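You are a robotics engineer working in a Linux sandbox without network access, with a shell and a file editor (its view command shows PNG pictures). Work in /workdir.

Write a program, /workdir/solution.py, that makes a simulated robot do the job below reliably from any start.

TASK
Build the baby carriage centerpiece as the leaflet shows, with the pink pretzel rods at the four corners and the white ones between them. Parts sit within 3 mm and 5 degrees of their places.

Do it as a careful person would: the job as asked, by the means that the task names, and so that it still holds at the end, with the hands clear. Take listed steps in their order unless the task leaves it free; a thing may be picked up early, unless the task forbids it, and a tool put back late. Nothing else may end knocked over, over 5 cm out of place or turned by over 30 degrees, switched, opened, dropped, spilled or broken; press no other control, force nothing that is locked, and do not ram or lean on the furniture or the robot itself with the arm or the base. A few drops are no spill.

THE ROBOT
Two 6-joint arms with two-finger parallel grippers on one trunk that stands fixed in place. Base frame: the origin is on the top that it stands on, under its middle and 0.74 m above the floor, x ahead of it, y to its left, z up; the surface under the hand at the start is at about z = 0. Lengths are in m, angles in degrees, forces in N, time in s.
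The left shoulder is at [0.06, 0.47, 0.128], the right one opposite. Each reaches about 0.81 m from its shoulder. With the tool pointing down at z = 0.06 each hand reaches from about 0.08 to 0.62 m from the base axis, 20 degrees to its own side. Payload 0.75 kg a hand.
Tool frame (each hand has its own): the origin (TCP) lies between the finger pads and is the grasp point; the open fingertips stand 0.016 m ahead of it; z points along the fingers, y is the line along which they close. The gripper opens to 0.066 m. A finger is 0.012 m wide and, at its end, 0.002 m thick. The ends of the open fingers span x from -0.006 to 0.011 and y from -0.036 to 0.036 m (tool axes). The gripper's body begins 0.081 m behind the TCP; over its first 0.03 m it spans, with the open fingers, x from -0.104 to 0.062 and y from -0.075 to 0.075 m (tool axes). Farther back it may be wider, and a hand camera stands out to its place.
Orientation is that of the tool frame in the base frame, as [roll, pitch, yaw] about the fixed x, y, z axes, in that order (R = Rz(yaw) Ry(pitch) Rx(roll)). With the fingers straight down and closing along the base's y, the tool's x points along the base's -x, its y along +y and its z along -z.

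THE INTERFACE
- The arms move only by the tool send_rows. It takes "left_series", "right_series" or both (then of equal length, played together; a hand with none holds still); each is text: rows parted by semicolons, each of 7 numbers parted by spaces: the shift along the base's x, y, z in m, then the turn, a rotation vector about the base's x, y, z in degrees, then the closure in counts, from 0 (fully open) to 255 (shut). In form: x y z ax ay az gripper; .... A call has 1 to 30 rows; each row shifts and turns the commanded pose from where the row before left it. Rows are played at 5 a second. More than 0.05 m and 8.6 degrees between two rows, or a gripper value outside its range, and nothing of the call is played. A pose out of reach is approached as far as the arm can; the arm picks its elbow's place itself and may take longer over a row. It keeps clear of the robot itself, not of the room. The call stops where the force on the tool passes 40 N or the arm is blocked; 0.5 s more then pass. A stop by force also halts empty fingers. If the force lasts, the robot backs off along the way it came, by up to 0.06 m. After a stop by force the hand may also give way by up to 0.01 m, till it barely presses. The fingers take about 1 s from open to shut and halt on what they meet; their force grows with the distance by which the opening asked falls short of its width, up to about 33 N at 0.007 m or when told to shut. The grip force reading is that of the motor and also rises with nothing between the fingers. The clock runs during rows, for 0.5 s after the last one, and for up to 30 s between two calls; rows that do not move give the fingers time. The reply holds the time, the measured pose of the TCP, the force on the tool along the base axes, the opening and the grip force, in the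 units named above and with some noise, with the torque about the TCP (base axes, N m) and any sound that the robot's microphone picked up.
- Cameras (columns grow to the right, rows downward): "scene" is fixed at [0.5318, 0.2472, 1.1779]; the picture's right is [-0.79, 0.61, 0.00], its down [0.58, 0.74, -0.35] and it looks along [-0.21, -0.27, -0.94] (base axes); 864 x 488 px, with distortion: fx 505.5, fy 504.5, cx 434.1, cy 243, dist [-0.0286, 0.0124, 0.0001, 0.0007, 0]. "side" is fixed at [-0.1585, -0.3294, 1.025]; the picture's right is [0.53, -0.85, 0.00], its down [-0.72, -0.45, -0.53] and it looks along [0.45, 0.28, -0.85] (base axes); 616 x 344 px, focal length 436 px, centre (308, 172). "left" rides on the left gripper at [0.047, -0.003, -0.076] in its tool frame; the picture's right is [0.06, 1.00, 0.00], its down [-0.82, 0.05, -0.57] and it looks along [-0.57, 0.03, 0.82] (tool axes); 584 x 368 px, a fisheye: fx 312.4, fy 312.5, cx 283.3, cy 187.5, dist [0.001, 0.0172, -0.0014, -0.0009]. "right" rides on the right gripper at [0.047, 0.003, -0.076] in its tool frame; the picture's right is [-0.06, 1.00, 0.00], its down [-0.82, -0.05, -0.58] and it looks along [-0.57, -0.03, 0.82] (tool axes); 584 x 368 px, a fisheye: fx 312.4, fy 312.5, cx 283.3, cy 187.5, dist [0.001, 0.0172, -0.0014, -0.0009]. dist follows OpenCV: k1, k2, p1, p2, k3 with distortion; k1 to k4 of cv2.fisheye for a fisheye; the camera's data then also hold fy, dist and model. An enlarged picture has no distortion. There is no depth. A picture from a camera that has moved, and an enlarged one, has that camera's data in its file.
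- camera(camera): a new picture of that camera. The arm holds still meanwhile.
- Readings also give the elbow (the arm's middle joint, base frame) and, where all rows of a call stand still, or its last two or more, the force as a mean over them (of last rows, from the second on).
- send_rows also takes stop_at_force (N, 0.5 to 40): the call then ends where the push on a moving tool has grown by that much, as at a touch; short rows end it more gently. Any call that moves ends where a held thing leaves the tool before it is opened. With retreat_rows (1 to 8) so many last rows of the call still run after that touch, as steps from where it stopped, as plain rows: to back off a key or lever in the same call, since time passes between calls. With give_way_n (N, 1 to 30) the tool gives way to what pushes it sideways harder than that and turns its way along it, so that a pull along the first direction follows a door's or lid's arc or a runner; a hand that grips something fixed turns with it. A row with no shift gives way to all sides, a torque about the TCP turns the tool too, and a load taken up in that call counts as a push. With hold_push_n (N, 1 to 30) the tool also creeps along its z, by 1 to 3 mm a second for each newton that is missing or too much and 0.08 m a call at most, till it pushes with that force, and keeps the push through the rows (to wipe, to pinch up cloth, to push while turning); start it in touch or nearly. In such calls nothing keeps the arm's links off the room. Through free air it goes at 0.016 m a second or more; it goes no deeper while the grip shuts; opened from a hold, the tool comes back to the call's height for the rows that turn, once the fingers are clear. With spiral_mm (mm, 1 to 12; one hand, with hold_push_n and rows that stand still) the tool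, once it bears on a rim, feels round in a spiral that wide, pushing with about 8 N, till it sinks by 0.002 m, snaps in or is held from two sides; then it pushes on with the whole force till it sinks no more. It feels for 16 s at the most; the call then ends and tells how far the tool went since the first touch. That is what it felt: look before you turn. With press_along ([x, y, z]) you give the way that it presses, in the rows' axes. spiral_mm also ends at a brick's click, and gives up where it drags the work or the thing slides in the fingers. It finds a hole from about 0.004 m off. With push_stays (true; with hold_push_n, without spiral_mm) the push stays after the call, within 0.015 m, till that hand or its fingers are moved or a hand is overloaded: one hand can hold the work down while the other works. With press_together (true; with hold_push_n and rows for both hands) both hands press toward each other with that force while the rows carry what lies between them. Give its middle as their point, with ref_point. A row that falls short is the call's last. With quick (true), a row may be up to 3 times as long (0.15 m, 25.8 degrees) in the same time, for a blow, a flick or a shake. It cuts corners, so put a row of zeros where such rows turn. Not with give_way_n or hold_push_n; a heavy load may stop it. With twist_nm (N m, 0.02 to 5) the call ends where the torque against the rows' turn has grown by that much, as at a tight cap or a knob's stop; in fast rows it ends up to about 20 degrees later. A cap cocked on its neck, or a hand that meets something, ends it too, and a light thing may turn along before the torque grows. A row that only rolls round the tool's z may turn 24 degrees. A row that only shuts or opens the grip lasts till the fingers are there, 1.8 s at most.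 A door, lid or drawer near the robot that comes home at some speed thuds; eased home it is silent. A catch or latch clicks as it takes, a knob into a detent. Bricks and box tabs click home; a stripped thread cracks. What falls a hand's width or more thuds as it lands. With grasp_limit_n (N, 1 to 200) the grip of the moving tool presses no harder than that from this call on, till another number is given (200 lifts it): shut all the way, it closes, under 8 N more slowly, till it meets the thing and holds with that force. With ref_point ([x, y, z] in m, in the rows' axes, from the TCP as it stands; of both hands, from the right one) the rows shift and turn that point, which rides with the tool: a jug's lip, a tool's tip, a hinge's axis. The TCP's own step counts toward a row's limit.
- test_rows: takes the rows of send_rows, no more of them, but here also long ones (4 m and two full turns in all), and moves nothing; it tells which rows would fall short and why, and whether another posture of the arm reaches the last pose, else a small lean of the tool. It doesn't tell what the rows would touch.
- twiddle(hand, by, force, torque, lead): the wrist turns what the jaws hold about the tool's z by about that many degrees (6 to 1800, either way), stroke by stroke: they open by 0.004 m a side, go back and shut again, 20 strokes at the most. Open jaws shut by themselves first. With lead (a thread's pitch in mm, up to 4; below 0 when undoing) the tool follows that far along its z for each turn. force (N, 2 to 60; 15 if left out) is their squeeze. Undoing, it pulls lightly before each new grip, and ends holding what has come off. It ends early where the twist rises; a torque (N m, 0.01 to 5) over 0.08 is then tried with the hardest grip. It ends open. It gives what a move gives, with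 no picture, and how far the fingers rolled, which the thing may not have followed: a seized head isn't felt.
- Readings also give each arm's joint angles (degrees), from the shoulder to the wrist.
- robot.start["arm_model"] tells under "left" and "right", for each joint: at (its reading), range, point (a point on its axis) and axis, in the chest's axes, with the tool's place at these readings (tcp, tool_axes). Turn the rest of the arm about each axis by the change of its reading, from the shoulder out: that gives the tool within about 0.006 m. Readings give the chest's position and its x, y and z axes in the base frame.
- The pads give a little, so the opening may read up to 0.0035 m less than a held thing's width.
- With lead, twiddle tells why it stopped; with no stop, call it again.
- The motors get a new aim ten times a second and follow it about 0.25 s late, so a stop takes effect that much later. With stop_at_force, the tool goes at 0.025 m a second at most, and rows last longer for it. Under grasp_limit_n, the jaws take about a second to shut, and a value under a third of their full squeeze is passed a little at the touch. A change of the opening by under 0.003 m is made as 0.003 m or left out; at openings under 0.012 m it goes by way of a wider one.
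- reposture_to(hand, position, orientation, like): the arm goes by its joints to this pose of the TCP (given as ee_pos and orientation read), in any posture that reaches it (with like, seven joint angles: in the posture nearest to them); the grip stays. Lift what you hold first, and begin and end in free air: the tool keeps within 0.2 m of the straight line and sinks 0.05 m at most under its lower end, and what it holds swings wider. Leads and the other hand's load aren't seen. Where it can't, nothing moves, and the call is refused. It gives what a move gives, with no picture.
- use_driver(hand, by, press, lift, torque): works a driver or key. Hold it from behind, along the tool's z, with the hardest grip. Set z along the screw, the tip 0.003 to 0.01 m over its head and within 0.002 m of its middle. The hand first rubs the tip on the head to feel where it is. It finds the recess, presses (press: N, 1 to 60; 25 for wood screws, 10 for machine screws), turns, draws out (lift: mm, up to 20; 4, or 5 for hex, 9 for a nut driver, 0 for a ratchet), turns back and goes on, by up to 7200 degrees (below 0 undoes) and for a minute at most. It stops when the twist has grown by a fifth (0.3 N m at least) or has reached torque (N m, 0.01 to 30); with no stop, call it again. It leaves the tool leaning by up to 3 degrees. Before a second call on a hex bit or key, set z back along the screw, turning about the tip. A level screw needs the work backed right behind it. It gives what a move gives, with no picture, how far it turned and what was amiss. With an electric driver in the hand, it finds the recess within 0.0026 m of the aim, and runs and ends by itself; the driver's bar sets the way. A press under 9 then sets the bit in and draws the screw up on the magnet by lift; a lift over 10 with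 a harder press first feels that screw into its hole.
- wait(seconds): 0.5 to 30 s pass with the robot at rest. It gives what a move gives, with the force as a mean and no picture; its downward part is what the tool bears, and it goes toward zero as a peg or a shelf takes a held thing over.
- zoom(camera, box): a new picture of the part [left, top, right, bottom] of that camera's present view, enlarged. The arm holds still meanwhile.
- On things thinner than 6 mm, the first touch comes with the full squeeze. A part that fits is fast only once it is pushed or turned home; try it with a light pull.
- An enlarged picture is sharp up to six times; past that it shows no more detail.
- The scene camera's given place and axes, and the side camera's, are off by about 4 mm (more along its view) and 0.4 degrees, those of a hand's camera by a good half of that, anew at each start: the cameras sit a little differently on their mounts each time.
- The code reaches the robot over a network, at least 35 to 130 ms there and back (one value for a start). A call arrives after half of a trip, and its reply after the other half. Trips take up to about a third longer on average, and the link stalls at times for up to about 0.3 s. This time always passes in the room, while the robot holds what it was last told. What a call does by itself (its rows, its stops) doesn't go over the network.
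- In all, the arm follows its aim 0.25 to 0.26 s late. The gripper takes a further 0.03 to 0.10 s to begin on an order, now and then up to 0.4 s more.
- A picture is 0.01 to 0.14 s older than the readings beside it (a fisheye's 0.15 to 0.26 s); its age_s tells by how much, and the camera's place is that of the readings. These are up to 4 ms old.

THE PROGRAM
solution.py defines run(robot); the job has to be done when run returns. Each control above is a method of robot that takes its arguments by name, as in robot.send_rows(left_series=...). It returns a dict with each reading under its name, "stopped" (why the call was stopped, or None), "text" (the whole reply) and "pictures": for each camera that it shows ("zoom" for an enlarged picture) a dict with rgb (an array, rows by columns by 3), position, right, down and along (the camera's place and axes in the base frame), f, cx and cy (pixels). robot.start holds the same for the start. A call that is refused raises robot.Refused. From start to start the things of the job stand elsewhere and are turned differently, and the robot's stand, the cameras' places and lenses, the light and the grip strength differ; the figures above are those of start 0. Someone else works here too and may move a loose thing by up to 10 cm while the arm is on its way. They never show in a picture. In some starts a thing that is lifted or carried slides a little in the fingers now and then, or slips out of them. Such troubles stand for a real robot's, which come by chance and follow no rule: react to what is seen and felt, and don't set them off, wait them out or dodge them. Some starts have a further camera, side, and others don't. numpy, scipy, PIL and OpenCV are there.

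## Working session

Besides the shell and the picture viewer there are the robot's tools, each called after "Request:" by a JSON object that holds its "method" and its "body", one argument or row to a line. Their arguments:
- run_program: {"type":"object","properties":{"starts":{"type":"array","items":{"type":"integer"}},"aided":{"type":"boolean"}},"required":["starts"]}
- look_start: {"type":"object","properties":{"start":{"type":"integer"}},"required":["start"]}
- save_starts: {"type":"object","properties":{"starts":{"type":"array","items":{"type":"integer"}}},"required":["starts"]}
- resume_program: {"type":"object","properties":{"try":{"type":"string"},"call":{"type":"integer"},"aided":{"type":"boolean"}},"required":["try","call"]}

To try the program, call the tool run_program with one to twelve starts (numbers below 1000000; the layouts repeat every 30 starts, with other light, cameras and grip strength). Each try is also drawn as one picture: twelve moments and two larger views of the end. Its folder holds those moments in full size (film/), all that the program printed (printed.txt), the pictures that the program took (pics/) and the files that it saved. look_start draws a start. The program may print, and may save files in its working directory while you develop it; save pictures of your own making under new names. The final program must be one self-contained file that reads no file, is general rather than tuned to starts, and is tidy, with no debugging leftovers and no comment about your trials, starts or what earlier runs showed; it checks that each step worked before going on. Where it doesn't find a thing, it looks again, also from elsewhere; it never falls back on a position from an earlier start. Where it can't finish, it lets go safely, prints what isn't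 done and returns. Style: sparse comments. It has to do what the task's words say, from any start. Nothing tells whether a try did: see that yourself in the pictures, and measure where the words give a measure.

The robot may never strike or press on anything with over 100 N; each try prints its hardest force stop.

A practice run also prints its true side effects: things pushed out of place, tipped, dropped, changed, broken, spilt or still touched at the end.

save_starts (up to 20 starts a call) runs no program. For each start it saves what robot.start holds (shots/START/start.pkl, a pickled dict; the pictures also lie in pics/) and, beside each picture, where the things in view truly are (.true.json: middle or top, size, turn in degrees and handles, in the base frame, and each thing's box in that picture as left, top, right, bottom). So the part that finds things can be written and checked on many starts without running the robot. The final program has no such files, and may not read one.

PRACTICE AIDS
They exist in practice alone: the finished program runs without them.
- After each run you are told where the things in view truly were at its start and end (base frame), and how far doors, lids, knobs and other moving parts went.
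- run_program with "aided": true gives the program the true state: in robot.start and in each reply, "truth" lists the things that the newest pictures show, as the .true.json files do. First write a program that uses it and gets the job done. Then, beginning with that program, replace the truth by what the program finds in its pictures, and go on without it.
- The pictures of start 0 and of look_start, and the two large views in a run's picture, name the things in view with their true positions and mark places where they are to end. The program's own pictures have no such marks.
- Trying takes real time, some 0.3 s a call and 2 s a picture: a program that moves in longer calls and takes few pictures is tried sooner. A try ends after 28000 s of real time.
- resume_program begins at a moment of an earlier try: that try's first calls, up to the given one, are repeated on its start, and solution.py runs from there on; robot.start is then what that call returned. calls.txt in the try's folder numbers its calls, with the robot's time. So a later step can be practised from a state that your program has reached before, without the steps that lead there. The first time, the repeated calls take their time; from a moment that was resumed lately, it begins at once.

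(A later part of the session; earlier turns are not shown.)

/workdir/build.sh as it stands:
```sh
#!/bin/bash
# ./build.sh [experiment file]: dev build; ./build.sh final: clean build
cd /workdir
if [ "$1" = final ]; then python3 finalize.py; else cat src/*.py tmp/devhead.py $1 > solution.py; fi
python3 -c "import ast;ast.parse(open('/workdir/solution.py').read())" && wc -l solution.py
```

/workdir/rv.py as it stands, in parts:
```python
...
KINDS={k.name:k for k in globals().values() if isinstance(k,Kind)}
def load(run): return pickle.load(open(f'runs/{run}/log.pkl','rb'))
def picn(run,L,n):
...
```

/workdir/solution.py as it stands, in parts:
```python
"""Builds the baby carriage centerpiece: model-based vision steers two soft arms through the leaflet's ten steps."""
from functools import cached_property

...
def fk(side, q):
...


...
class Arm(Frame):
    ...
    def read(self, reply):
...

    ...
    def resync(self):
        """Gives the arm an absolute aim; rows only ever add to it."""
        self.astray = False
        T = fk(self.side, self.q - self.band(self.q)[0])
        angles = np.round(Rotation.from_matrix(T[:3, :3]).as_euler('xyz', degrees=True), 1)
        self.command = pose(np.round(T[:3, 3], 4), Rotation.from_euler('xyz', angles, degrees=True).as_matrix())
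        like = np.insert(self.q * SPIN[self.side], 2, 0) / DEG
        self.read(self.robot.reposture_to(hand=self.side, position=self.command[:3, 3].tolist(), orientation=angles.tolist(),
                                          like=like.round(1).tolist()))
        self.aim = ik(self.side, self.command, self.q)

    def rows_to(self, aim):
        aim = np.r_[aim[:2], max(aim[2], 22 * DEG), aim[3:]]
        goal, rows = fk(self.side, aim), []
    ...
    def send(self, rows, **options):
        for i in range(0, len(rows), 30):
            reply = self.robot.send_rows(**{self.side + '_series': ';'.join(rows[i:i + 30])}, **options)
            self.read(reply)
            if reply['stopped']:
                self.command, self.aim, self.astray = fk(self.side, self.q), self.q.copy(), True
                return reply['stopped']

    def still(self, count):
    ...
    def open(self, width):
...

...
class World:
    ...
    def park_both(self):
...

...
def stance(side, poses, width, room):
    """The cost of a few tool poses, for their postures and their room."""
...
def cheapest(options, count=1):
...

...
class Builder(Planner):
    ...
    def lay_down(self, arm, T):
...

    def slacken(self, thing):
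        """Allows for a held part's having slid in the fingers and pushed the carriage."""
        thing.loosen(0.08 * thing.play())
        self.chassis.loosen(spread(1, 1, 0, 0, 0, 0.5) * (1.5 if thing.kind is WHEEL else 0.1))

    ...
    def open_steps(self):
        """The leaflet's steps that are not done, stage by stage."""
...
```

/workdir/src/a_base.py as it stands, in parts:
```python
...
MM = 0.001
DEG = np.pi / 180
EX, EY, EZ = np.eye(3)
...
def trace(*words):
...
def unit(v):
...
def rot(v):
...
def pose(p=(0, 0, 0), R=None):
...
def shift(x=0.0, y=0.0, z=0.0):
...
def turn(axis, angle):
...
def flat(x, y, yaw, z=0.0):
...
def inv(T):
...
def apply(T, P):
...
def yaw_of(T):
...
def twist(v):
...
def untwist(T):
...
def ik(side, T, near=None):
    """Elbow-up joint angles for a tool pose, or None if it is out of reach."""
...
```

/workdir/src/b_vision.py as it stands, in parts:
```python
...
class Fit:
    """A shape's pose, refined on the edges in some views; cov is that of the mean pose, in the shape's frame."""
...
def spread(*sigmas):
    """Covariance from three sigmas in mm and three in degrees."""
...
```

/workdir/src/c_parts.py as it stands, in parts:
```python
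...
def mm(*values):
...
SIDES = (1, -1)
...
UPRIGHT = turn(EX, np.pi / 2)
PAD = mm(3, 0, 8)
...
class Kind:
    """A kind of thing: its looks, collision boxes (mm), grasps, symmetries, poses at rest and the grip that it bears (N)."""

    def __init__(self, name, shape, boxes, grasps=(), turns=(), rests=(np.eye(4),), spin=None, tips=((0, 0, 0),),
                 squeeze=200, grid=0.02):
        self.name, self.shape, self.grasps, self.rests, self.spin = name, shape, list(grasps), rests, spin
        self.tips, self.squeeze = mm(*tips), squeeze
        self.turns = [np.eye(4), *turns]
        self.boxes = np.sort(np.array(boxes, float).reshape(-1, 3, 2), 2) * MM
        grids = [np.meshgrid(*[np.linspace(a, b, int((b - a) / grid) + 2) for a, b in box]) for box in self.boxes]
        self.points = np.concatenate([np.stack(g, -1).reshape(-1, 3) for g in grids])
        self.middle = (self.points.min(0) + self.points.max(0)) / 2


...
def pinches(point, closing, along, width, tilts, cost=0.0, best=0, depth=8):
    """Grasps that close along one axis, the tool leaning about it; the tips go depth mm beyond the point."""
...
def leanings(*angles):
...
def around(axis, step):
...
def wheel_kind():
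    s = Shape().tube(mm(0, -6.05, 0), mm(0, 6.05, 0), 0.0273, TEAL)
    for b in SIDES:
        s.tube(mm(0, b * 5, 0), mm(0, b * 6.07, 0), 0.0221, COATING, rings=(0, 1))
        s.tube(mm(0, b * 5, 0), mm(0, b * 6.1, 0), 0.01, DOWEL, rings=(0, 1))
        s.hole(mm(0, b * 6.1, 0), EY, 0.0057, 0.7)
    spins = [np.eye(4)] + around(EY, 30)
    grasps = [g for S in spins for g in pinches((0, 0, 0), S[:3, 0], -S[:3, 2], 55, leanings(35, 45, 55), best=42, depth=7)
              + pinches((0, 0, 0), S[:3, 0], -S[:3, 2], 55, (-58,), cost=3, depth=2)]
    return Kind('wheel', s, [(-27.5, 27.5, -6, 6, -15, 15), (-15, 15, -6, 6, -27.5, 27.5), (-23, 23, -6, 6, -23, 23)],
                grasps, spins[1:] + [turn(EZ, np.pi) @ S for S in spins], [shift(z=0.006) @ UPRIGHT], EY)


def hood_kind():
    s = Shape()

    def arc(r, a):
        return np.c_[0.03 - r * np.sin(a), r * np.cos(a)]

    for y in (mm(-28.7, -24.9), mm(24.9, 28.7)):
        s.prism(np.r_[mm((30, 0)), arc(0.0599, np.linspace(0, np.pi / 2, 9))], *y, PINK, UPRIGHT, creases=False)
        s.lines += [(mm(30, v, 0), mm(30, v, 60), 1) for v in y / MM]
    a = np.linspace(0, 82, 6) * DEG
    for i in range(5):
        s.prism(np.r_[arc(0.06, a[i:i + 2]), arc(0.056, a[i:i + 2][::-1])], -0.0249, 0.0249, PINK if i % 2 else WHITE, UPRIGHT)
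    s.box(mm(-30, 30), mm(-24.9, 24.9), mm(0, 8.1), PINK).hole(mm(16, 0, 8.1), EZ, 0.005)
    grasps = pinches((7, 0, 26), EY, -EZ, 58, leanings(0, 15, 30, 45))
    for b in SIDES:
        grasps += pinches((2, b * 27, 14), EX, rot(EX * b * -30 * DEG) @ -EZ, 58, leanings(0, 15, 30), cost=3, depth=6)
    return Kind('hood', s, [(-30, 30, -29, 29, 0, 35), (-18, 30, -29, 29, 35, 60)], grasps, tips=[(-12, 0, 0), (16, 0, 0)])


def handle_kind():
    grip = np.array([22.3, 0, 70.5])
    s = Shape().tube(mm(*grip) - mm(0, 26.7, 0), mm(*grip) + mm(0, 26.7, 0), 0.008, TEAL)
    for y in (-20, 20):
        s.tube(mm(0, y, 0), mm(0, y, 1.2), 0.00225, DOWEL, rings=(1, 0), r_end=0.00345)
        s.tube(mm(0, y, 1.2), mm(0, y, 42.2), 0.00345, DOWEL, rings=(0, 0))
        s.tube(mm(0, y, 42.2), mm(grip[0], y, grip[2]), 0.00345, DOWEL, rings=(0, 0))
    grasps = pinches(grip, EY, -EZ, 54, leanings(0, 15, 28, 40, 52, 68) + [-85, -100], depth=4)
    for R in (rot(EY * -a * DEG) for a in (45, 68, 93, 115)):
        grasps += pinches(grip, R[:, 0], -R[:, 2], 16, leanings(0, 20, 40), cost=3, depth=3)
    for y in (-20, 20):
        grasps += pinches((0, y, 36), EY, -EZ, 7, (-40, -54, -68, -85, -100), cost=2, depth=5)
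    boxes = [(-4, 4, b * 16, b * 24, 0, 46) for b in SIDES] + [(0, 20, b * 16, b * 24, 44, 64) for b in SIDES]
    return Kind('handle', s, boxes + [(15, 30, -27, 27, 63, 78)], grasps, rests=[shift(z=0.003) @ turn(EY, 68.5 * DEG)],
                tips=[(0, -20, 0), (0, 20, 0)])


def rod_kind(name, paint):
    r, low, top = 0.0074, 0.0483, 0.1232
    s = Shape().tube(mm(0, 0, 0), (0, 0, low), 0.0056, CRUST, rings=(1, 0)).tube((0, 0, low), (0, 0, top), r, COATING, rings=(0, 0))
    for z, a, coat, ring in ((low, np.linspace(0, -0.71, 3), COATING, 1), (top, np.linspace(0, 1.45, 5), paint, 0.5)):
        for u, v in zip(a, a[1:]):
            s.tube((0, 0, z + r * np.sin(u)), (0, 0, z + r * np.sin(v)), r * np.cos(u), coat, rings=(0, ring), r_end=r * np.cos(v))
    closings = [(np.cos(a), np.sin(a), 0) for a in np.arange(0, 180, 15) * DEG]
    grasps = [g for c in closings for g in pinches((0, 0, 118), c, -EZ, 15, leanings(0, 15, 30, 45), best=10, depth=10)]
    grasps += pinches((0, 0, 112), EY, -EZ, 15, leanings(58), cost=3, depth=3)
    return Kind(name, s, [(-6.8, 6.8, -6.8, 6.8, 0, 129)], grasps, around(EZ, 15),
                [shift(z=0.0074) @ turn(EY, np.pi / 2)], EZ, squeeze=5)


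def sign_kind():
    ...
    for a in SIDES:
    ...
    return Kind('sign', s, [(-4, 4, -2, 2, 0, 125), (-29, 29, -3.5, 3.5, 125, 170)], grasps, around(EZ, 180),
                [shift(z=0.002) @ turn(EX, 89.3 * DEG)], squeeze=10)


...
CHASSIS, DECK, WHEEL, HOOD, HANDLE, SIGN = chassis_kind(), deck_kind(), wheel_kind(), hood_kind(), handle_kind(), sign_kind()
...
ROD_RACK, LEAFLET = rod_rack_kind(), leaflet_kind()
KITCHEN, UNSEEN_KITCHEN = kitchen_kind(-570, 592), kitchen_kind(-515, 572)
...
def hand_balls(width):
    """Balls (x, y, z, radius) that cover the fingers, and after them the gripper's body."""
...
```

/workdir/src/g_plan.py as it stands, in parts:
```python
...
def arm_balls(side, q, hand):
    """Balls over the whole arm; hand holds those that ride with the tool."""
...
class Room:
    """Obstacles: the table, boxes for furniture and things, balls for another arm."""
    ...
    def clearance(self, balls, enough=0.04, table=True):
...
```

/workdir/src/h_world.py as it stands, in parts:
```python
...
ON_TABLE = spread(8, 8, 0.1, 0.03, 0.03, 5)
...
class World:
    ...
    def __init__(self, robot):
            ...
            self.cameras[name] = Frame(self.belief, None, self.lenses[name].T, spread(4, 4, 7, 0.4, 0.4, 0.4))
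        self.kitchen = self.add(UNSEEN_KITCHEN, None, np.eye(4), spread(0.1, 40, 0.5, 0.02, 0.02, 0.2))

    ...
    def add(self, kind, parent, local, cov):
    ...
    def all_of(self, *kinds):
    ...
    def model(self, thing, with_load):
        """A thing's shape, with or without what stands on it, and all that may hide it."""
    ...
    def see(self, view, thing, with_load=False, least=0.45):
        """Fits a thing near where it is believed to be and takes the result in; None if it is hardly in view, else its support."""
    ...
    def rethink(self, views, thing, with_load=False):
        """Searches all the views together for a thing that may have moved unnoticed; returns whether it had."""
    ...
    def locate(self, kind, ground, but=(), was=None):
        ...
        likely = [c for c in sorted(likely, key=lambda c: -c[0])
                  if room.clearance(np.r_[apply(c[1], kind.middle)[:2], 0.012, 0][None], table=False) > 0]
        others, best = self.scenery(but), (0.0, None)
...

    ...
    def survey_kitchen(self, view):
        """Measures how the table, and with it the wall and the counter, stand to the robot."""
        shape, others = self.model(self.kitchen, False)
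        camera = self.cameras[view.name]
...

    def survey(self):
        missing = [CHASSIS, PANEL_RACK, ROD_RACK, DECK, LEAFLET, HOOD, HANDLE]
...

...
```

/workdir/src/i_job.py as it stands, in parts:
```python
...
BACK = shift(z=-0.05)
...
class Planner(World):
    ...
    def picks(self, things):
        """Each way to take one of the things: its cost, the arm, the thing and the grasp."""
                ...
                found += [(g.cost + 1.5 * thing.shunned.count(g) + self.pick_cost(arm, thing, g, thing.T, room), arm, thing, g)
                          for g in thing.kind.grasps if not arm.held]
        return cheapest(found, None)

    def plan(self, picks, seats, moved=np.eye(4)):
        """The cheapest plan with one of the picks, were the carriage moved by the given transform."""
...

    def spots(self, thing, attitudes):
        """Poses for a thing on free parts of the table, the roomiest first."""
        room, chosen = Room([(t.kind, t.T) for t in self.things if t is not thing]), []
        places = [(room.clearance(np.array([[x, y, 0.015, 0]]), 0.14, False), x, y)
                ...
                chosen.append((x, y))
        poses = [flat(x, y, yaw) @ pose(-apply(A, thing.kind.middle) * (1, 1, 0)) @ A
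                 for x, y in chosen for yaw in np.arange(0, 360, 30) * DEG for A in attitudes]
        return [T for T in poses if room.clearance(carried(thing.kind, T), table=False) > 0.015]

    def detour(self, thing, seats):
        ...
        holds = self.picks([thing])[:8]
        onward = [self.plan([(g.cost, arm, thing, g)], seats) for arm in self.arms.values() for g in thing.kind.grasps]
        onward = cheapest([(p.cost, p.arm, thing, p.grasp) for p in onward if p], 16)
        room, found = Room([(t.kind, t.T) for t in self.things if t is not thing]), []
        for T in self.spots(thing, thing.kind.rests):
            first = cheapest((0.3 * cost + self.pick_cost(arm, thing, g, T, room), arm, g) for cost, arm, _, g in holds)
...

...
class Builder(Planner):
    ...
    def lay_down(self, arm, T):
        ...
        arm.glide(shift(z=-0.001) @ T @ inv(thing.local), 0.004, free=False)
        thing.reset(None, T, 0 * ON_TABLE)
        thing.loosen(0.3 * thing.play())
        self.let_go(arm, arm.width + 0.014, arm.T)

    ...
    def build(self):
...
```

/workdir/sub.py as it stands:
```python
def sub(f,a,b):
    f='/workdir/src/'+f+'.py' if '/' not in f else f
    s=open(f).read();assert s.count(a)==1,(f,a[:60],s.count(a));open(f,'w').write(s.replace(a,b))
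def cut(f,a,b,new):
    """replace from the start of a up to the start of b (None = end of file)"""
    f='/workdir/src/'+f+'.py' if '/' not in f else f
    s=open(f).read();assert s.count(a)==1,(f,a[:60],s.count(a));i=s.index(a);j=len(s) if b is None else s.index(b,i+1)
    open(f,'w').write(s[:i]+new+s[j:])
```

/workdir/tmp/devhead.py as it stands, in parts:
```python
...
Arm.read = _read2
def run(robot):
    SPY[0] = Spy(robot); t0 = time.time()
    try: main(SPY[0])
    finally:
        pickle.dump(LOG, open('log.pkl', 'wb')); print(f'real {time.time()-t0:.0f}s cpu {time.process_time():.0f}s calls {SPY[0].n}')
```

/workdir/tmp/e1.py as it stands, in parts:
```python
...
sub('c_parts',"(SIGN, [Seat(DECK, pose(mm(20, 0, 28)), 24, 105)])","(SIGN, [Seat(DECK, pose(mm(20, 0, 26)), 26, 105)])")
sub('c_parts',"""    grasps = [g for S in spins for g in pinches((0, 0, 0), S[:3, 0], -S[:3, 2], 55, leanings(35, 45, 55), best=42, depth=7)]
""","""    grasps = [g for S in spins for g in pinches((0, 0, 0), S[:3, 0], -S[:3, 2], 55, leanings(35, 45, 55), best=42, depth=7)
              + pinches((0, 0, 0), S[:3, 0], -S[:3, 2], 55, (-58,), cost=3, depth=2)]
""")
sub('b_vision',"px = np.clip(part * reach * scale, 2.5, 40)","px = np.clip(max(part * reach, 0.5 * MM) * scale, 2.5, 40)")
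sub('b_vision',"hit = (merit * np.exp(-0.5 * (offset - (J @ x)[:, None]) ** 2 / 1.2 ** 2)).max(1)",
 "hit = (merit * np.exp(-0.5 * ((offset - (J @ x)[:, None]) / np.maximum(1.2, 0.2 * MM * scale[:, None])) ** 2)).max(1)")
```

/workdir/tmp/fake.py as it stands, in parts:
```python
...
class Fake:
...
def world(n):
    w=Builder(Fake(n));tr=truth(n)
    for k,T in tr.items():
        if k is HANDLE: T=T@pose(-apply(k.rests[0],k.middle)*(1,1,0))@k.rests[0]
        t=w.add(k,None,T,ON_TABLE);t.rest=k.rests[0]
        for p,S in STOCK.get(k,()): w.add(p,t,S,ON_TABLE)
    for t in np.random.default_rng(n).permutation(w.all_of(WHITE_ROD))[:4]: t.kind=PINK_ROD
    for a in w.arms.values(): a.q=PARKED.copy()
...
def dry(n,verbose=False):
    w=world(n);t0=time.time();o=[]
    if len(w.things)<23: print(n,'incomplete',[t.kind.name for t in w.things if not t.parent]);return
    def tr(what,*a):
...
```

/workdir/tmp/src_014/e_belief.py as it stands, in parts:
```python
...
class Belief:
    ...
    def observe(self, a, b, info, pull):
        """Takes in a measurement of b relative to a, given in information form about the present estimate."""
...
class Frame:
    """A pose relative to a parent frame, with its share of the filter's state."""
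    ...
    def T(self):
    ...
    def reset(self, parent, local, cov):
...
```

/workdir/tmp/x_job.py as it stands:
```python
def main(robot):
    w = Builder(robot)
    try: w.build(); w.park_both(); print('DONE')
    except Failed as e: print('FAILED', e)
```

```bash
cd /workdir && cat > tmp/e4.py <<'EOF'
from sub import *
cut('h_world','        shape, others = self.model(self.kitchen, False)','    def survey(self):','''        (shape, others), camera = self.model(self.kitchen, False), self.cameras[view.name]
        view.T = camera.T
        fits = [Fit(shape, shift(y=y), [view], spread(0.1, 5, 7, 0.4, 0.4, 0.4), others, 8 * MM) for y in np.arange(-0.035, 0.07, 0.01)]
        best = max(fits, key=lambda f: f.support * f.count ** 0.2)
        trace('kitchen', view.name, best.T[1, 3] / MM, best.support, best.count, np.array([f.support for f in fits]))
        if best.support > 0.65 and best.count > 40:
            self.kitchen.kind, self.kitchen.local = KITCHEN, shift(y=best.T[1, 3])
            self.belief.observe(camera, self.kitchen, np.diag([0, (4 * MM) ** -2, 0, 0, 0, 0]), np.zeros(6))

''')
sub('h_world','spread(0.1, 40, 0.5, 0.02, 0.02, 0.2))','spread(0, 40, 0, 0, 0, 0))')
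sub('/workdir/tmp/fake.py',"    for t in np.random.default_rng(n)","    v=w.lenses['scene'];v.name='scene';w.survey_kitchen(v)\n    for t in np.random.default_rng(n)")
sub('/workdir/tmp/fake.py',"len(w.things)<23","len(w.things)<24")
sub('/workdir/tmp/fake.py',"    w=Builder(Fake(n));","    Builder.build.__globals__['trace']=lambda *a:0\n    w=Builder(Fake(n));")
EOF
./py tmp/e4.py; cat > tmp/t8.py <<'EOF'
from fake import *
for n in range(20):
    w=world(n)
    if not w.all_of(HANDLE): continue
    h=w.all_of(HANDLE)[0]
    P=w.picks([h])
    print(n,round(w.kitchen.T[1,3]*1000),w.kitchen.kind is KITCHEN,'mid',apply(h.T,HANDLE.middle)[:2],round(yaw_of(h.T)/DEG),'rack',(inv(w.all_of(ROD_RACK)[0].T)@h.T@pose(HANDLE.middle))[:2,3],len(P),[(float(round(c,1)),HANDLE.grasps.index(g)) for c,a,t,g in P[:4]])
EOF
./py tmp/t8.py
```

```text
0 -4 True mid [ 0.12 -0.17] -150 rack [-0.14 -0.28] 39 [(1.0, 6), (1.1, 9), (1.3, 7), (1.3, 4)]
1 2 True mid [ 0.42 -0.43] 7 rack [0.09 0.09] 18 [(1.3, 4), (1.7, 2), (1.8, 6), (2.5, 0)]
2 4 True mid [ 0.23 -0.2 ] -104 rack [-0.17 -0.13] 24 [(1.8, 2), (1.8, 3), (2.5, 1), (2.7, 0)]
3 -3 True mid [ 0.41 -0.45] 35 rack [0.11 0.11] 35 [(1.0, 6), (1.3, 4), (1.5, 7), (1.6, 5)]
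4 52 True mid [ 0.18 -0.16] -171 rack [-0.17 -0.03] 42 [(1.0, 6), (1.1, 9), (1.3, 7), (1.3, 4)]
5 52 True mid [ 0.12 -0.17] -27 rack [-0.1  -0.22] 29 [(2.5, 1), (2.8, 67), (2.8, 77), (3.1, 41)]
6 2 True mid [ 0.36 -0.5 ] 71 rack [0.14 0.05] 9 [(2.8, 66), (2.8, 67), (3.1, 40), (3.4, 68)]
7 -4 True mid [ 0.22 -0.18] -16 rack [-0.18 -0.03] 24 [(1.7, 2), (1.8, 3), (2.5, 0), (2.5, 1)]
8 -21 True mid [ 0.39 -0.49] -34 rack [0.13 0.05] 14 [(2.5, 1), (3.1, 41), (3.4, 78), (3.5, 39)]
9 -12 True mid [ 0.58 -0.48] 141 rack [0.08 0.25] 25 [(1.3, 7), (1.3, 4), (1.5, 5), (1.7, 2)]
10 60 True mid [ 0.31 -0.49] 144 rack [ 0.22 -0.  ] 0 []
11 39 True mid [ 0.46 -0.08] -104 rack [-0.12  0.28] 24 [(1.2, 9), (1.3, 7), (1.3, 4), (1.5, 5)]
12 -10 True mid [ 0.32 -0.51] 166 rack [ 0.17 -0.04] 1 [(4.3, 71)]
13 -9 True mid [ 0.21 -0.43] 97 rack [ 0.12 -0.12] 0 []
14 -6 True mid [ 0.17 -0.16] 77 rack [-0.2 -0.2] 36 [(1.0, 6), (1.1, 6), (1.2, 9), (1.3, 7)]
15 -22 True mid [ 0.5  -0.49] 141 rack [0.18 0.17] 27 [(1.5, 5), (1.7, 2), (1.8, 3), (2.5, 0)]
16 -6 True mid [ 0.25 -0.2 ] -95 rack [-0.16 -0.09] 24 [(2.5, 1), (3.1, 40), (3.1, 41), (3.2, 67)]
17 -11 True mid [ 0.12 -0.08] -75 rack [-0.31 -0.05] 43 [(1.3, 6), (1.5, 7), (1.6, 4), (1.7, 5)]
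18 1 True mid [ 0.26 -0.51] 0 rack [ 0.19 -0.04] 0 []
19 -6 True mid [ 0.09 -0.23] -98 rack [-0.12 -0.27] 15 [(2.0, 3), (2.5, 1), (3.1, 40), (3.1, 41)]
```

```bash
cd /workdir && cat > tmp/t11.py <<'EOF'
from fake import *
import itertools
grip=np.array([22.3,0,70.5]);knee=np.array([0,0,42.2]);up=rot(EY*-68.5*DEG)@EZ
def cands():
    segs=[('grip',grip+(0,y,0),EY,16) for y in(-20,0,20)]+[('ends',grip,None,54)]
    for y in(-20,20):
        segs+=[('low',np.array([0,y,z]),EZ,7) for z in(14,25,36)]+[('high',knee+(0,y,0)+.35*(grip-knee),unit(grip-knee),7)]
    segs+=[('both',np.array([0,0,z]),None,47) for z in(14,25,36)]
    for name,p,ax,wd in segs:
        c=EY if ax is None else unit(np.cross(ax,up))
        for skew in((0,) if ax is None else(0,-25,25)):
          c1=rot(up*skew*DEG)@c
          for roll in((0,) if ax is None else(0,-15,15,-30,30,-45,45)):
            R=rot(np.cross(c1,up)*roll*DEG)
            for t in range(-60,61,15):
                for s,g in enumerate(pinches(p,R@c1,R@-up,wd,[t],depth=4)): yield (name,tuple(p.round().astype(int).tolist()),skew,roll,t,s),g
C=list(cands());print(len(C))
for n in (10,12,13,18):
    w=world(n);h=w.all_of(HANDLE)[0];arm=w.arms['right']
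    if n==13: h.local=flat(.211,-.434,97*DEG,.019)@turn(EY,93*DEG)@pose(-HANDLE.middle)
    room=w.room(arm,[h],alone=True);o=[]
    for k,g in C:
        T=h.T@g.T;qs=[ik('right',X) for X in(T,T@BACK,shift(z=.04)@T)];c=max(map(posture_cost,qs))
        if c<8:
            b=hand_balls(g.opening);cl=[room.clearance(arm_balls('right',q,b),.02,False) for q in qs];tb=(arm_balls('right',qs[0],b)[:,2]-arm_balls('right',qs[0],b)[:,3]).min()
            if tb>0: o.append((round(-min(cl)*1000,1),round(c,1),k))
    print(n,sum(x[0]<0 for x in o));o.sort()
    for x in [x for x in o if x[2][2]==0][:9]+[x for x in o if x[2][2]!=0][:5]: print('   ',*x)
EOF
./py tmp/t11.py | sed 's/np.float64//g'
```

```text
4230
10 56
    -15.6 0.0 ('high', (8, -20, 52), 0, -45, 15, 1)
    -14.5 0.0 ('low', (0, -20, 36), 0, -30, -15, 0)
    -14.2 0.0 ('low', (0, -20, 36), 0, -45, 0, 0)
    -12.1 0.0 ('low', (0, -20, 36), 0, -45, 15, 1)
    -10.4 0.0 ('low', (0, -20, 36), 0, -45, 0, 1)
    -9.0 0.0 ('low', (0, -20, 25), 0, -45, 0, 1)
    -8.8 0.0 ('high', (8, -20, 52), 0, -45, 0, 0)
    -8.5 0.0 ('low', (0, -20, 25), 0, -30, -15, 0)
    -8.2 0.0 ('low', (0, -20, 25), 0, -45, 0, 0)
    -17.1 0.0 ('low', (0, -20, 36), -25, -45, -15, 1)
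    -14.6 0.0 ('low', (0, -20, 36), 25, -45, 15, 0)
    -14.3 0.0 ('high', (8, -20, 52), 25, -45, 45, 1)
    -14.0 0.0 ('low', (0, -20, 36), 25, -45, 30, 1)
    -11.7 0.0 ('high', (8, -20, 52), -25, -45, 0, 1)
12 157
    -20.0 0.0 ('low', (0, -20, 14), 0, -15, 15, 0)
    -20.0 0.0 ('low', (0, -20, 25), 0, -15, 15, 0)
    -20.0 0.0 ('low', (0, -20, 36), 0, -15, 15, 0)
    -20.0 0.2 ('low', (0, -20, 36), 0, -15, 30, 1)
    -20.0 0.3 ('low', (0, -20, 25), 0, -15, 30, 1)
    -19.7 0.0 ('low', (0, 20, 36), 0, -30, 15, 0)
    -19.4 0.0 ('low', (0, -20, 14), 0, -15, 0, 0)
    -17.3 0.0 ('low', (0, 20, 25), 0, -30, 15, 0)
    -16.1 0.0 ('low', (0, -20, 36), 0, -15, 30, 0)
    -20.0 0.0 ('low', (0, -20, 14), -25, -15, 0, 0)
    -20.0 0.0 ('low', (0, -20, 14), -25, -15, 15, 1)
    -20.0 0.0 ('low', (0, -20, 25), -25, -15, 0, 0)
    -19.3 0.0 ('low', (0, -20, 36), -25, -30, 15, 1)
    -18.3 0.0 ('low', (0, -20, 25), 25, -15, 15, 0)
13 30
    -9.5 0.0 ('low', (0, -20, 25), 0, -45, 45, 1)
    -5.9 0.0 ('both', (0, 0, 14), 0, 0, -45, 0)
    -4.6 0.0 ('both', (0, 0, 25), 0, 0, -45, 0)
    -3.3 0.1 ('both', (0, 0, 25), 0, 0, -30, 1)
    -2.6 0.0 ('low', (0, -20, 14), 0, 0, 45, 1)
    -2.6 0.1 ('both', (0, 0, 36), 0, 0, -45, 0)
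    -1.7 0.0 ('low', (0, -20, 14), 0, -45, 45, 1)
    -1.6 0.1 ('both', (0, 0, 14), 0, 0, -30, 0)
    -1.1 0.0 ('low', (0, -20, 14), 0, -45, 30, 1)
    -11.5 0.0 ('low', (0, -20, 14), -25, -45, 30, 1)
    -8.1 0.0 ('low', (0, -20, 25), -25, -45, 30, 1)
    -6.7 0.0 ('low', (0, -20, 14), 25, 15, 45, 1)
    -5.9 0.0 ('low', (0, -20, 14), -25, -15, 45, 1)
    -4.1 0.1 ('low', (0, -20, 25), -25, -15, 45, 1)
18 88
    -15.8 0.0 ('grip', (22, 20, 70), 0, -15, 0, 1)
    -14.1 0.0 ('low', (0, 20, 36), 0, 15, -30, 1)
    -13.7 0.0 ('high', (8, -20, 52), 0, 30, -15, 1)
    -12.5 0.1 ('high', (8, -20, 52), 0, 30, -30, 0)
    -12.4 0.0 ('high', (8, 20, 52), 0, 15, -30, 1)
    -11.6 0.0 ('high', (8, 20, 52), 0, 15, -15, 1)
    -11.1 0.0 ('low', (0, 20, 25), 0, 15, -30, 1)
    -10.6 0.0 ('high', (8, -20, 52), 0, 30, -30, 1)
    -10.6 0.0 ('low', (0, -20, 36), 0, 30, -30, 1)
    -15.0 0.0 ('low', (0, 20, 36), 25, -15, -45, 1)
    -14.6 0.0 ('low', (0, 20, 36), -25, 30, -30, 1)
    -13.3 0.0 ('high', (8, 20, 52), 25, -15, -45, 1)
    -13.1 0.0 ('high', (8, -20, 52), 25, 15, -45, 1)
    -12.7 0.0 ('high', (8, 20, 52), -25, 30, -30, 1)
```

```bash
cd /workdir && cat > tmp/e5.py <<'EOF'
from sub import *
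sub('c_parts','''    """A kind of thing: its looks, collision boxes (mm), grasps, symmetries, poses at rest and the grip that it bears (N)."""
''','''    """A kind of thing: its looks, collision boxes (mm), grasps, symmetries, poses at rest and the grip that it bears (N).

    Spare grasps are for when it lies on the table in an awkward way.
    """
''')
sub('c_parts','''                 squeeze=200, grid=0.02):''','''                 squeeze=200, spare=(), grid=0.02):''')
sub('c_parts','self.tips, self.squeeze = mm(*tips), squeeze','self.tips, self.squeeze, self.spare = mm(*tips), squeeze, list(spare)')
cut('c_parts','    grasps = [g for S in spins for g in pinches((0, 0, 0), S[:3, 0]','def hood_kind','''    grasps = [g for S in spins for g in pinches((0, 0, 0), S[:3, 0], -S[:3, 2], 55, leanings(35, 45, 55), best=42, depth=7)]
    spare = [g for S in spins for g in pinches((0, 0, 0), S[:3, 0], -S[:3, 2], 55, leanings(58, 75), cost=1, best=58, depth=2)]
    return Kind('wheel', s, [(-27.5, 27.5, -6, 6, -15, 15), (-15, 15, -6, 6, -27.5, 27.5), (-23, 23, -6, 6, -23, 23)],
                grasps, spins[1:] + [turn(EZ, np.pi) @ S for S in spins], [shift(z=0.006) @ UPRIGHT], EY, spare=spare)


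''')
cut('c_parts',"    boxes = [(-4, 4, b * 16, b * 24, 0, 46)",'def rod_kind','''    spare, knee = [], np.array([0, 0, 42.2])
    for point, axis in (((0, 0, 22), EZ), ((0, 0, 35), EZ), (0.65 * knee + 0.35 * grip, unit(grip - knee))):
        for y, roll in ((y, roll) for y in (-20, 20) for roll in leanings(0, 16, 32, 48)):
            closing = rot(axis * roll * DEG) @ EY
            spare += pinches(np.add(point, (0, y, 0)), closing, np.cross(closing, axis), 7, leanings(0, 15, 30, 45, 60),
                             cost=3 + (roll / 45) ** 2, depth=4)
    boxes = [(-4, 4, b * 16, b * 24, 0, 46) for b in SIDES] + [(0, 20, b * 16, b * 24, 44, 64) for b in SIDES]
    # It lies on its grip and its feet, or the feet are propped up on something.
    rests = [shift(z=0.008 - apply(R, mm(*grip))[2]) @ R for R in (turn(EY, a * DEG) for a in (68.5, 92))]
    return Kind('handle', s, boxes + [(15, 30, -27, 27, 63, 78)], grasps, rests=rests, tips=[(0, -20, 0), (0, 20, 0)], spare=spare)


''')
sub('c_parts','''    grasps += pinches((0, 0, 112), EY, -EZ, 15, leanings(58), cost=3, depth=3)
    return Kind(name, s, [(-6.8, 6.8, -6.8, 6.8, 0, 129)], grasps, around(EZ, 15),
                [shift(z=0.0074) @ turn(EY, np.pi / 2)], EZ, squeeze=5)''','''    return Kind(name, s, [(-6.8, 6.8, -6.8, 6.8, 0, 129)], grasps, around(EZ, 15), [shift(z=r) @ turn(EY, np.pi / 2)], EZ,
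                squeeze=5, spare=pinches((0, 0, 112), EY, -EZ, 15, leanings(50, 62, 75, 90), best=50, depth=3))''')
sub('c_parts','''                [shift(z=0.002) @ turn(EX, 89.3 * DEG)], squeeze=10)''','''                [shift(z=0.002) @ turn(EX, 89.3 * DEG)], squeeze=10,
                spare=pinches((0, 0, 156), EX, -EZ, 58, leanings(62, 75, 90), best=50, depth=0))''')
sub('i_job','''                          for g in thing.kind.grasps if not arm.held]''','''                          for g in thing.kind.grasps + ([] if thing.parent else thing.kind.spare) if not arm.held]''')
sub('i_job','''    def spots(self, thing, attitudes):
        """Poses for a thing on free parts of the table, the roomiest first."""
        room, chosen = Room([(t.kind, t.T) for t in self.things if t is not thing]), []''','''    def spots(self, thing):
        """Poses for a thing on free parts of the table, the roomiest first."""
        room, rest, chosen = Room([(t.kind, t.T) for t in self.things if t is not thing]), thing.kind.rests[0], []''')
sub('i_job','''        poses = [flat(x, y, yaw) @ pose(-apply(A, thing.kind.middle) * (1, 1, 0)) @ A
                 for x, y in chosen for yaw in np.arange(0, 360, 30) * DEG for A in attitudes]''','''        poses = [flat(x, y, yaw) @ pose(-apply(rest, thing.kind.middle) * (1, 1, 0)) @ rest
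                 for x, y in chosen for yaw in np.arange(0, 360, 30) * DEG]''')
sub('i_job','self.spots(thing, thing.kind.rests)','self.spots(thing)')
sub('i_job','''        thing.reset(None, T, 0 * ON_TABLE)
''','''        thing.rest = thing.kind.rests[0]
        thing.reset(None, T, 0 * ON_TABLE)
''')
sub('i_job','''        onward = [self.plan([(g.cost, arm, thing, g)], seats) for arm in self.arms.values() for g in thing.kind.grasps]
''','''        grasps = [g for g in thing.kind.grasps + thing.kind.spare[:24] if (thing.kind.rests[0] @ g.T)[2, 2] < -0.3]
        onward = [self.plan([(g.cost, arm, thing, g)], seats) for arm in self.arms.values() for g in grasps]
''')
sub('h_world','''np.r_[apply(c[1], kind.middle)[:2], 0.012, 0][None], table=False) > 0]''','''np.r_[apply(c[1], kind.middle)[:2], 0.01, 0][None], table=False) > -0.009]''')
sub('/workdir/tmp/fake.py',"        t=w.add(k,None,T,ON_TABLE)","        if k is HANDLE and n==13: T=flat(.211,-.434,97*DEG,.019)@turn(EY,93*DEG)@pose(-HANDLE.middle)\n        t=w.add(k,None,T,ON_TABLE)")
EOF
./py tmp/e5.py; (timeout 560 ./py tmp/fake.py 12 10 6 & timeout 560 ./py tmp/fake.py 13 18 8; wait)
```

```text
12 78s ll0.1 ll1.0 el0.0 el1.8 dr0.0 wl0.6 wl1.0 <r deck 0.28,-0.00,-135> wl0.7 wl2.0 hr0.1 <r deck 0.22,-0.03,27> [detour hand inf 2.4] hr1.2 wr0.0 wr0.0 wr0.1 wr0.1 pr0.0 pr0.0 pr0.0 pr0.5 sr0.3 parked
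13 80s ll0.0 ll0.8 el0.0 el0.1 dr0.0 <l deck 0.31,0.03,-117> wl0.7 wl1.1 <l deck 0.26,0.04,63> wl0.7 wl2.6 <l deck 0.22,-0.03,45> hr0.0 [detour hand inf 2.9] hr1.1 wr0.0 wr0.0 wr0.2 wr0.2 pr0.0 pr0.1 pr0.5 pr1.0 sr0.3 parked
18 25s <l chas 0.24,-0.00,45> ll0.0 ll0.3 el0.0 el0.1 dr0.0 <r deck 0.28,-0.00,45> wl0.7 wl2.1 <r deck 0.26,-0.03,-135> wl1.2 wl1.6 hr3.0 hr3.1 wr0.0 wr0.2 wr0.2 wr0.2 pr0.0 pr0.2 pr0.5 pr1.2 sr0.3 parked
10 29s ll0.0 ll0.0 el0.0 el2.2 dr0.0 wl0.9 wl2.8 <l deck 0.22,0.03,-99> wl1.0 wl1.3 hr1.0 hr4.6 wr0.2 wr0.2 wr0.4 wr0.6 pr0.2 pr0.2 pr1.1 pr1.1 sr0.9 parked
8 20s ll0.0 ll2.1 el0.0 el0.1 dr0.0 wl2.1 wl2.5 <r deck 0.26,-0.03,-135> wl1.1 wl1.6 hr0.0 hr3.1 wr0.0 wr0.2 wr0.2 wr0.2 pr0.0 pr0.2 pr0.4 pr1.1 sr0.3 parked
6 30s ll0.0 ll0.1 el0.0 el2.0 dr1.0 wl0.6 wl0.7 <r deck 0.28,-0.00,45> wl0.7 wl2.2 hr0.0 hr2.8 wr0.2 wr0.2 wr0.4 wr0.6 pr0.2 pr0.5 pr1.2 pr1.3 sr0.7 parked
```

```bash
cd /workdir && cat > tmp/e6.py <<'EOF'
from sub import *
sub('i_job','''    def spots(self, thing):
        """Poses for a thing on free parts of the table, the roomiest first."""
        room, rest, chosen = Room([(t.kind, t.T) for t in self.things if t is not thing]), thing.kind.rests[0], []''','''    def spots(self, thing, rest):
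        """Poses for a thing on free parts of the table, the roomiest first."""
        room, chosen = Room([(t.kind, t.T) for t in self.things if t is not thing]), []''')
sub('i_job','self.spots(thing):','self.spots(thing, thing.kind.rests[0]):')
sub('i_job','''    def slacken(self, thing):''','''    def set_aside(self, arm):
        """Lays what a hand holds on a free spot: lying if the hand allows it, else as it hangs."""
        thing, room, hanging = arm.held, self.room(arm, alone=True), pose(R=arm.held.T[:3, :3])
        for rest in (thing.kind.rests[0], shift(z=-apply(hanging, thing.kind.points)[:, 2].min()) @ hanging):
            ways = [(stance(arm.side, [T @ inv(thing.local), shift(z=0.04) @ T @ inv(thing.local)], arm.width + 0.014, room), T)
                    for T in self.spots(thing, rest)]
            for _, T in cheapest(ways):
                return self.lay_down(arm, T)

    def slacken(self, thing):''')
sub('f_arm','''        self.read(self.robot.reposture_to(hand=self.side, position=self.command[:3, 3].tolist(), orientation=angles.tolist(),
                                          like=like.round(1).tolist()))
''','''        try:
            self.read(self.robot.reposture_to(hand=self.side, position=self.command[:3, 3].tolist(), orientation=angles.tolist(),
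                                              like=like.round(1).tolist()))
        except self.robot.Refused:
            self.command = fk(self.side, self.q)
''')
sub('f_arm','''            reply = self.robot.send_rows(**{self.side + '_series': ';'.join(rows[i:i + 30])}, **options)
            self.read(reply)
''','''            try:
                reply = self.robot.send_rows(**{self.side + '_series': ';'.join(rows[i:i + 30])}, **options)
                self.read(reply)
            except self.robot.Refused as refusal:
                reply = {'stopped': f'refused: {refusal}'}
''')
sub('/workdir/tmp/devhead.py','def run(robot):','main = run\ndef run(robot):')
open('/workdir/src/j_run.py','w').write('''

def run(robot):
    builder = Builder(robot)
    try:
        builder.build()
    except (Failed, robot.Refused) as error:
        print(f'Stopped: {error}.')
    for arm in builder.arms.values():
        with suppress(Failed, robot.Refused):
            if arm.held:
                builder.set_aside(arm)
    with suppress(Failed, robot.Refused):
        builder.park_both()
    left = [f'{kind.name} ({len(seats)})' for steps in builder.open_steps() for kind, seats in steps]
    print('Not in place: ' + ', '.join(left) + '.' if left else 'The carriage is built.')
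''')
sub('a_base','from functools import cached_property','from contextlib import suppress\nfrom functools import cached_property')
EOF
./py tmp/e6.py; : > tmp/x_job.py
cat > finalize.py <<'EOF'
"""src/*.py -> solution.py without the trace calls"""
import ast,glob
src=''.join(open(f).read() for f in sorted(glob.glob('/workdir/src/*.py')))
lines=src.split('\n');drop=set()
for node in ast.walk(ast.parse(src)):
    if isinstance(node,ast.Expr) and isinstance(node.value,ast.Call) and getattr(node.value.func,'id','')=='trace':
        drop|=set(range(node.lineno-1,node.end_lineno))
    if isinstance(node,ast.FunctionDef) and node.name=='trace':
        drop|=set(range(node.lineno-1,node.end_lineno+2))
out='\n'.join(l for i,l in enumerate(lines) if i not in drop)
assert 'trace' not in out
open('/workdir/solution.py','w').write(out)
EOF
./build.sh final; python3 -m pyflakes solution.py 2>&1 | head; ./build.sh tmp/x_job.py; rm -rf tmp/src_015; cp -r src tmp/src_015; timeout 200 ./py tmp/fake.py 3; free -m
```

```text
2257 solution.py
python3.13: No module named pyflakes
2334 solution.py
3 27s <l chas 0.24,-0.00,-135> ll0.0 ll0.3 el0.0 el0.1 dr0.0 <r deck 0.30,-0.03,-135> wl0.7 wl1.9 <r deck 0.26,-0.03,45> wl1.0 wl1.5 hr0.1 hr1.3 wr0.0 wr0.2 wr0.2 wr0.2 pr0.0 pr0.2 pr0.7 pr1.2 sr0.3 parked
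               total        used        free      shared  buff/cache   available
Mem:            3984         339        3501          13         372        3645
Swap:              0           0           0
```

```bash
cd /workdir && cat state.py; grep -n "jumped" runs/014_start34/trace.txt | cut -c1-120 | head -30
```

```text
from rv import *
class Fake:
    class Refused(Exception): pass
    def __init__(s,n): s.start=pickle.load(open(f'shots/{n}/start.pkl','rb'))
def state(run,n=10**9,L=None):
    L=L or load(run);w=Builder(Fake(int(run.split('start')[1])%20))
    f=[e for e in L if e[0] in('fit','locate') and e[1]<=n][-1][2]
    for nm,T in f['things']:
        T=T.astype(float);u,_,vt=np.linalg.svd(T[:3,:3]);T[:3,:3]=u@vt
        w.add(KINDS[nm],None,T,ON_TABLE)
    seats=[(k,s) for st in STAGES for k,ss in st for s in ss]
    for t in w.things:
        for k,s in seats:
            if k is t.kind and gap((w.base_of(s).T@s.T),t.T)[0]<0.008: t.seat=s;t.attach(w.base_of(s))
        for rack,st in STOCK.items():
            for b in w.all_of(rack):
                if t is not b and any(gap(b.T@S,t.T)[0]<0.008 for _,S in st) and t.kind not in STOCK: t.attach(b)
    for s,a in f['arms'].items(): w.arms[s].offset,w.arms[s].width=a[1],a[2]
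    for e in L:
        if e[0]=='arm' and e[1]<=n: w.arms[e[2]].q=e[4]
    return w
112:318 537s jumped deck 0.03 0.79 [ 0.    0.06  4.89 -1.09 -0.16  0.12]
117:324 548s jumped deck 0.05 0.93 [-0.62 -0.1  -5.01  1.29 -2.51 -1.79]
135:364 603s jumped deck 0.43 0.63 [-0.02  0.01  0.56  0.28  1.1  -0.05]
160:428 746s jumped deck 0.4 0.79 [ 0.05  0.35  1.13 -3.56  0.18  0.53]
162:432 752s jumped deck 0.64 0.81 [-0.02 -1.33  6.79  2.69  0.5   0.43]
168:444 768s jumped deck 0.64 0.92 [-0.11 -0.06 -5.51 -1.37 -0.71  0.33]
214:551 952s jumped white rod 0.57 0.69 [-9.7  -6.75 -2.41 -3.17  5.38  0.13]
223:576 1013s jumped white rod 0.42 0.58 [-4.13  4.52  0.94  2.22  2.06 -0.15]
224:577 1013s jumped white rod 0.16 0.65 [ 0.5  -3.83  4.82 -1.87  1.64 -0.21]
226:579 1018s jumped white rod 0.47 0.61 [11.79  3.13 -7.28  1.54 -7.01  0.76]
227:581 1018s jumped white rod 0.24 0.59 [-13.43  -4.95   5.82  -2.37   6.53  -0.3 ]
229:583 1021s jumped white rod 0.52 0.65 [ 21.5    7.61  -4.99   3.49 -10.96  -0.11]
230:586 1021s jumped white rod 0.26 0.62 [-14.23  -3.99  11.08  -2.04   7.49  -0.63]
232:589 1026s jumped white rod 0.49 0.66 [18.98  5.51 -9.58  2.68 -9.33  0.39]
234:597 1032s jumped white rod 0.22 0.63 [-15.38   1.97   5.85   0.6    6.77  -0.97]
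235:598 1032s jumped white rod 0.19 0.87 [-4.45 -7.79  9.71 -3.72  3.74 -0.14]
271:697 1195s jumped white rod 0.62 0.78 [ 0.35  2.67  6.72  1.54 -0.37  0.02]
284:731 1256s jumped pink rod 0.18 0.73 [-11.66  14.93   5.16   7.67   5.96  -0.18]
290:744 1270s jumped pink rod 0.53 0.69 [-2.45  0.74  2.43  0.77  1.44 -0.  ]
301:775 1343s jumped pink rod 0.53 0.69 [-2.36  1.4   1.43  1.58  2.53 -0.12]
316:815 1414s jumped pink rod 0.41 0.58 [ 2.58 -2.78 -2.86  0.26  0.04  0.39]
318:817 1418s jumped pink rod 0.29 0.57 [-2.85  2.67  2.39 -0.95 -0.67  0.17]
319:818 1418s jumped pink rod 0.4 0.56 [ 2.84 -2.57 -2.61  1.2   0.95 -0.29]
320:819 1418s jumped pink rod 0.26 0.67 [ 1.96  1.39  2.1  -1.27 -2.76  0.29]
322:823 1424s jumped pink rod 0.39 0.57 [-0.52 -1.57 -2.7   0.99  1.66 -0.47]
323:824 1424s jumped pink rod 0.45 0.67 [ 0.27  0.82  2.23 -1.54 -1.94 -0.24]
325:826 1428s jumped pink rod 0.52 0.68 [-15.84   5.17  -5.71   1.82   6.84   0.19]
326:827 1428s jumped pink rod 0.29 0.53 [ 24.58 -16.6   10.47  -7.57 -11.25   0.42]
327:828 1428s jumped pink rod 0.11 0.71 [-8.99 10.93  1.64  5.12  4.19 -0.09]
330:831 1432s jumped pink rod 0.39 0.61 [ 1.21 -2.02 -3.18  1.89  1.76  1.33]
```

```bash
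cd /workdir && cat > state.py <<'EOF'
from rv import *
class Fake:
    class Refused(Exception): pass
    def __init__(s,n): s.start=pickle.load(open(f'shots/{n}/start.pkl','rb'))
def ortho(T):
    T=T.astype(float);u,_,vt=np.linalg.svd(T[:3,:3]);T[:3,:3]=u@vt;return T
def state(run,L,ns,kind,held=True):
    """world as it was just before the first fit of that kind in picture ns[0]; views ns"""
    w=Builder(Fake(0));w.things=[]
    f=[e[2] for e in L if e[0]=='fit' and e[1]==ns[0] and e[2]['kind']==kind][0]
    for nm,T in f['things']: w.add(KINDS[nm],None,ortho(T),spread(.3,.3,.3,.2,.2,.2))
    for s,a in f['arms'].items(): w.arms[s].q,w.arms[s].offset,w.arms[s].width=a[:3]
    views=[]
    for n in ns:
        g=[e[2] for e in L if e[0]=='fit' and e[1]==n][-1];v=picn(run,L,n);v.name=g['cam'];v.T=g['camT']
        w.cameras[v.name]=Frame(w.belief,None,v.T,spread(.1,.1,.1,.02,.02,.02));views.append(v)
    t=w.things[f['idx']]
    if held:
        arm=min(w.arms.values(),key=lambda a:a.width);t.reset(arm,inv(arm.T)@t.T,spread(.3,.3,.3,.2,.2,.2));w.belief.P[arm.at,arm.at]*=1e-4
    return w,t,views
def tr(what,*a):
    if what not in('fit','locate','log'): print('  ',what,*[round(x,2) if isinstance(x,float) else x for x in a])
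Builder.build.__globals__['trace']=tr
EOF
cat > tmp/t12.py <<'EOF'
from state import *
import time
run='014_start34';L=load(run)
for ns,k in (([551,552],'white rod'),([576,577],'white rod'),([731,732],'pink rod'),([815,816],'pink rod')):
    ns=[n for n in ns if any(e[0]=='fit' and e[1]==n for e in L)]
    w,t,views=state(run,L,ns,k);T0=t.T;t0=time.time()
    print(ns,[v.name for v in views],[w.see(v,t) for v in views]);w.rethink(views,t);print('   time',time.time()-t0)
    T1=t.T;t.local=t.local@inv(t.T)@t.parent.T@pose(PAD)@twist(np.r_[mm(2,0,3),0,6*DEG,0])@pose(-PAD)@inv(t.parent.T)@t.T
    print('   displaced',[w.see(v,t) for v in views]);w.rethink(views,t);print('   left',untwist(inv(T1)@t.T)/np.r_[[MM]*3,[DEG]*3])
EOF
./py tmp/t12.py
```

```text
[551, 552] ['left', 'right'] [0.5265175911183518, 0.6762383851839244]
   rethink white rod 2 0.6 0.63 [-2.45 -0.21 -1.32 -0.08  2.41  0.03]
   time 1.1206164360046387
   displaced [0.0, 0.0]
   rethink white rod 2 0.3 0.64 [ 9.74 -0.2   2.25 -0.06 -3.53  0.03]
   JUMPED
   left [-2.76 -0.41 -0.92 -0.13  2.47  0.04]
[576, 577] ['scene', 'side'] [None, 0.48852308948764805]
   rethink white rod 2 0.4 0.71 [-5.38 -2.86  1.77 -0.7   2.7  -0.13]
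   JUMPED
   time 0.7336883544921875
   displaced [0.0, 0.0]
   rethink white rod 2 0.05 0.74 [14.98  0.16  2.65  0.16 -5.98  0.08]
   JUMPED
   left [-0.03  0.04  0.05  0.14  0.05  0.04]
[731] ['side'] [0.0]
   rethink pink rod 1 0.27 0.78 [-13.56  16.42   3.28   7.77   6.48  -0.13]
   JUMPED
   time 0.3055539131164551
   displaced [0.0]
   rethink pink rod 1 0.11 0.8 [  5.94 -12.12   2.41  -5.17  -2.53  -0.09]
   JUMPED
   left [-1.21  0.18 -0.82 -0.03  0.47  0.05]
[815] ['right'] [0.4790824268028272]
   rethink pink rod 1 0.52 0.58 [ 1.55 -1.43 -2.41  1.    0.88  0.09]
   time 0.4049813747406006
   displaced [0.0]
   rethink pink rod 1 0.3 0.52 [ 11.72 -11.67   0.48  -4.14  -4.18   0.09]
   left [-8.81  8.81 -2.69  4.24  4.24  0.02]
```

```bash
cd /workdir && sed -n 205,240p runs/014_start34/trace.txt | cut -c1-150; ./py rv.py 014_start34 551 552 574 575 578 579 s=500 c=3
```

```text
531 912s close in white rod [True, True] [ -0.97   0.25 -22.35   0.01  -0.12  -0.16]
535 920s gripped white rod 13.2 [ 0.07  0.82 -0.48 -0.08  0.05  0.08]
536 923s lifted 13.2
536 923s vantage left [0.   0.16 0.11] hidden 0.0 score 0.36
541 939s watch ['11', '11'] [33.62  4.62] 0.25 [-0.69 -0.28 -0.37]
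544 943s watch ['11', '11'] [27.76  0.69] 0.17 [0.18 0.11 0.06]
546 945s watch ['11'] [22.8   0.49] 0.31 [-0.08 -0.08 -0.18]
549 948s watch ['11', '11'] [14.94  1.71] 0.18 [ 0.2 -0.5  0.2]
549 948s peck 0 -5.06
551 952s jumped white rod 0.57 0.69 [-9.7  -6.75 -2.41 -3.17  5.38  0.13]
552 952s watch ['11', '11'] [0.43 1.59] 0.3 [-0.13  2.41 -0.13]
556 958s inspect white rod True [-0.58 -0.17  0.57 -0.31  0.28  0.12] 0.65 0.42 doubt 0.16
556 958s plan white rod right 0.2 [ 20. -34.   6.] tilt 30.0
562 978s close in white rod [True, True] [ -0.23   0.3  -45.34   0.18   0.13  -0.14]
564 982s close in white rod [True, True] [ -0.27   0.36 -23.21  -0.02  -0.1   -0.11]
569 992s gripped white rod 13.4 [-0.34 -0.38  0.44  0.09 -0.03 -0.09]
570 995s lifted 13.4
570 995s vantage left [-0.07  0.25  0.18] hidden 0.0 score 0.89
576 1013s jumped white rod 0.42 0.58 [-4.13  4.52  0.94  2.22  2.06 -0.15]
577 1013s jumped white rod 0.16 0.65 [ 0.5  -3.83  4.82 -1.87  1.64 -0.21]
577 1013s watch ['11', '11', '11', '11'] [39.74  3.98] 2.58 [ 0.78 -1.84 -0.51]
579 1018s jumped white rod 0.47 0.61 [11.79  3.13 -7.28  1.54 -7.01  0.76]
581 1018s jumped white rod 0.24 0.59 [-13.43  -4.95   5.82  -2.37   6.53  -0.3 ]
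581 1018s watch ['11', '10', '11'] [24.77  2.37] 1.94 [0.36 1.04 0.24]
583 1021s jumped white rod 0.52 0.65 [ 21.5    7.61  -4.99   3.49 -10.96  -0.11]
586 1021s jumped white rod 0.26 0.62 [-14.23  -3.99  11.08  -2.04   7.49  -0.63]
586 1021s watch ['11', '10', '10', '11'] [26.5   8.21] 1.98 [-3.94  1.35 -0.49]
589 1026s jumped white rod 0.49 0.66 [18.98  5.51 -9.58  2.68 -9.33  0.39]
592 1026s watch ['11', '10', '10', '10'] [13.76 20.64] 3.56 [-9.28  5.01  0.3 ]
597 1032s jumped white rod 0.22 0.63 [-15.38   1.97   5.85   0.6    6.77  -0.97]
598 1032s jumped white rod 0.19 0.87 [-4.45 -7.79  9.71 -3.72  3.74 -0.14]
598 1032s watch ['11', '10', '11', '11'] [38.58 19.87] 2.24 [11.82 -6.6  -0.27]
602 1038s watch ['11', '10', '11'] [21.53 11.88] 0.26 [ 3.85 -2.08 -1.28]
602 1038s peck 0 1.53
606 1042s watch ['11', '10'] [22.58  1.56] 0.22 [-0.08 -0.14 -0.46]
610 1046s watch ['11', '10'] [22.49  1.93] 0.21 [-0.23  0.1  -0.12]
```

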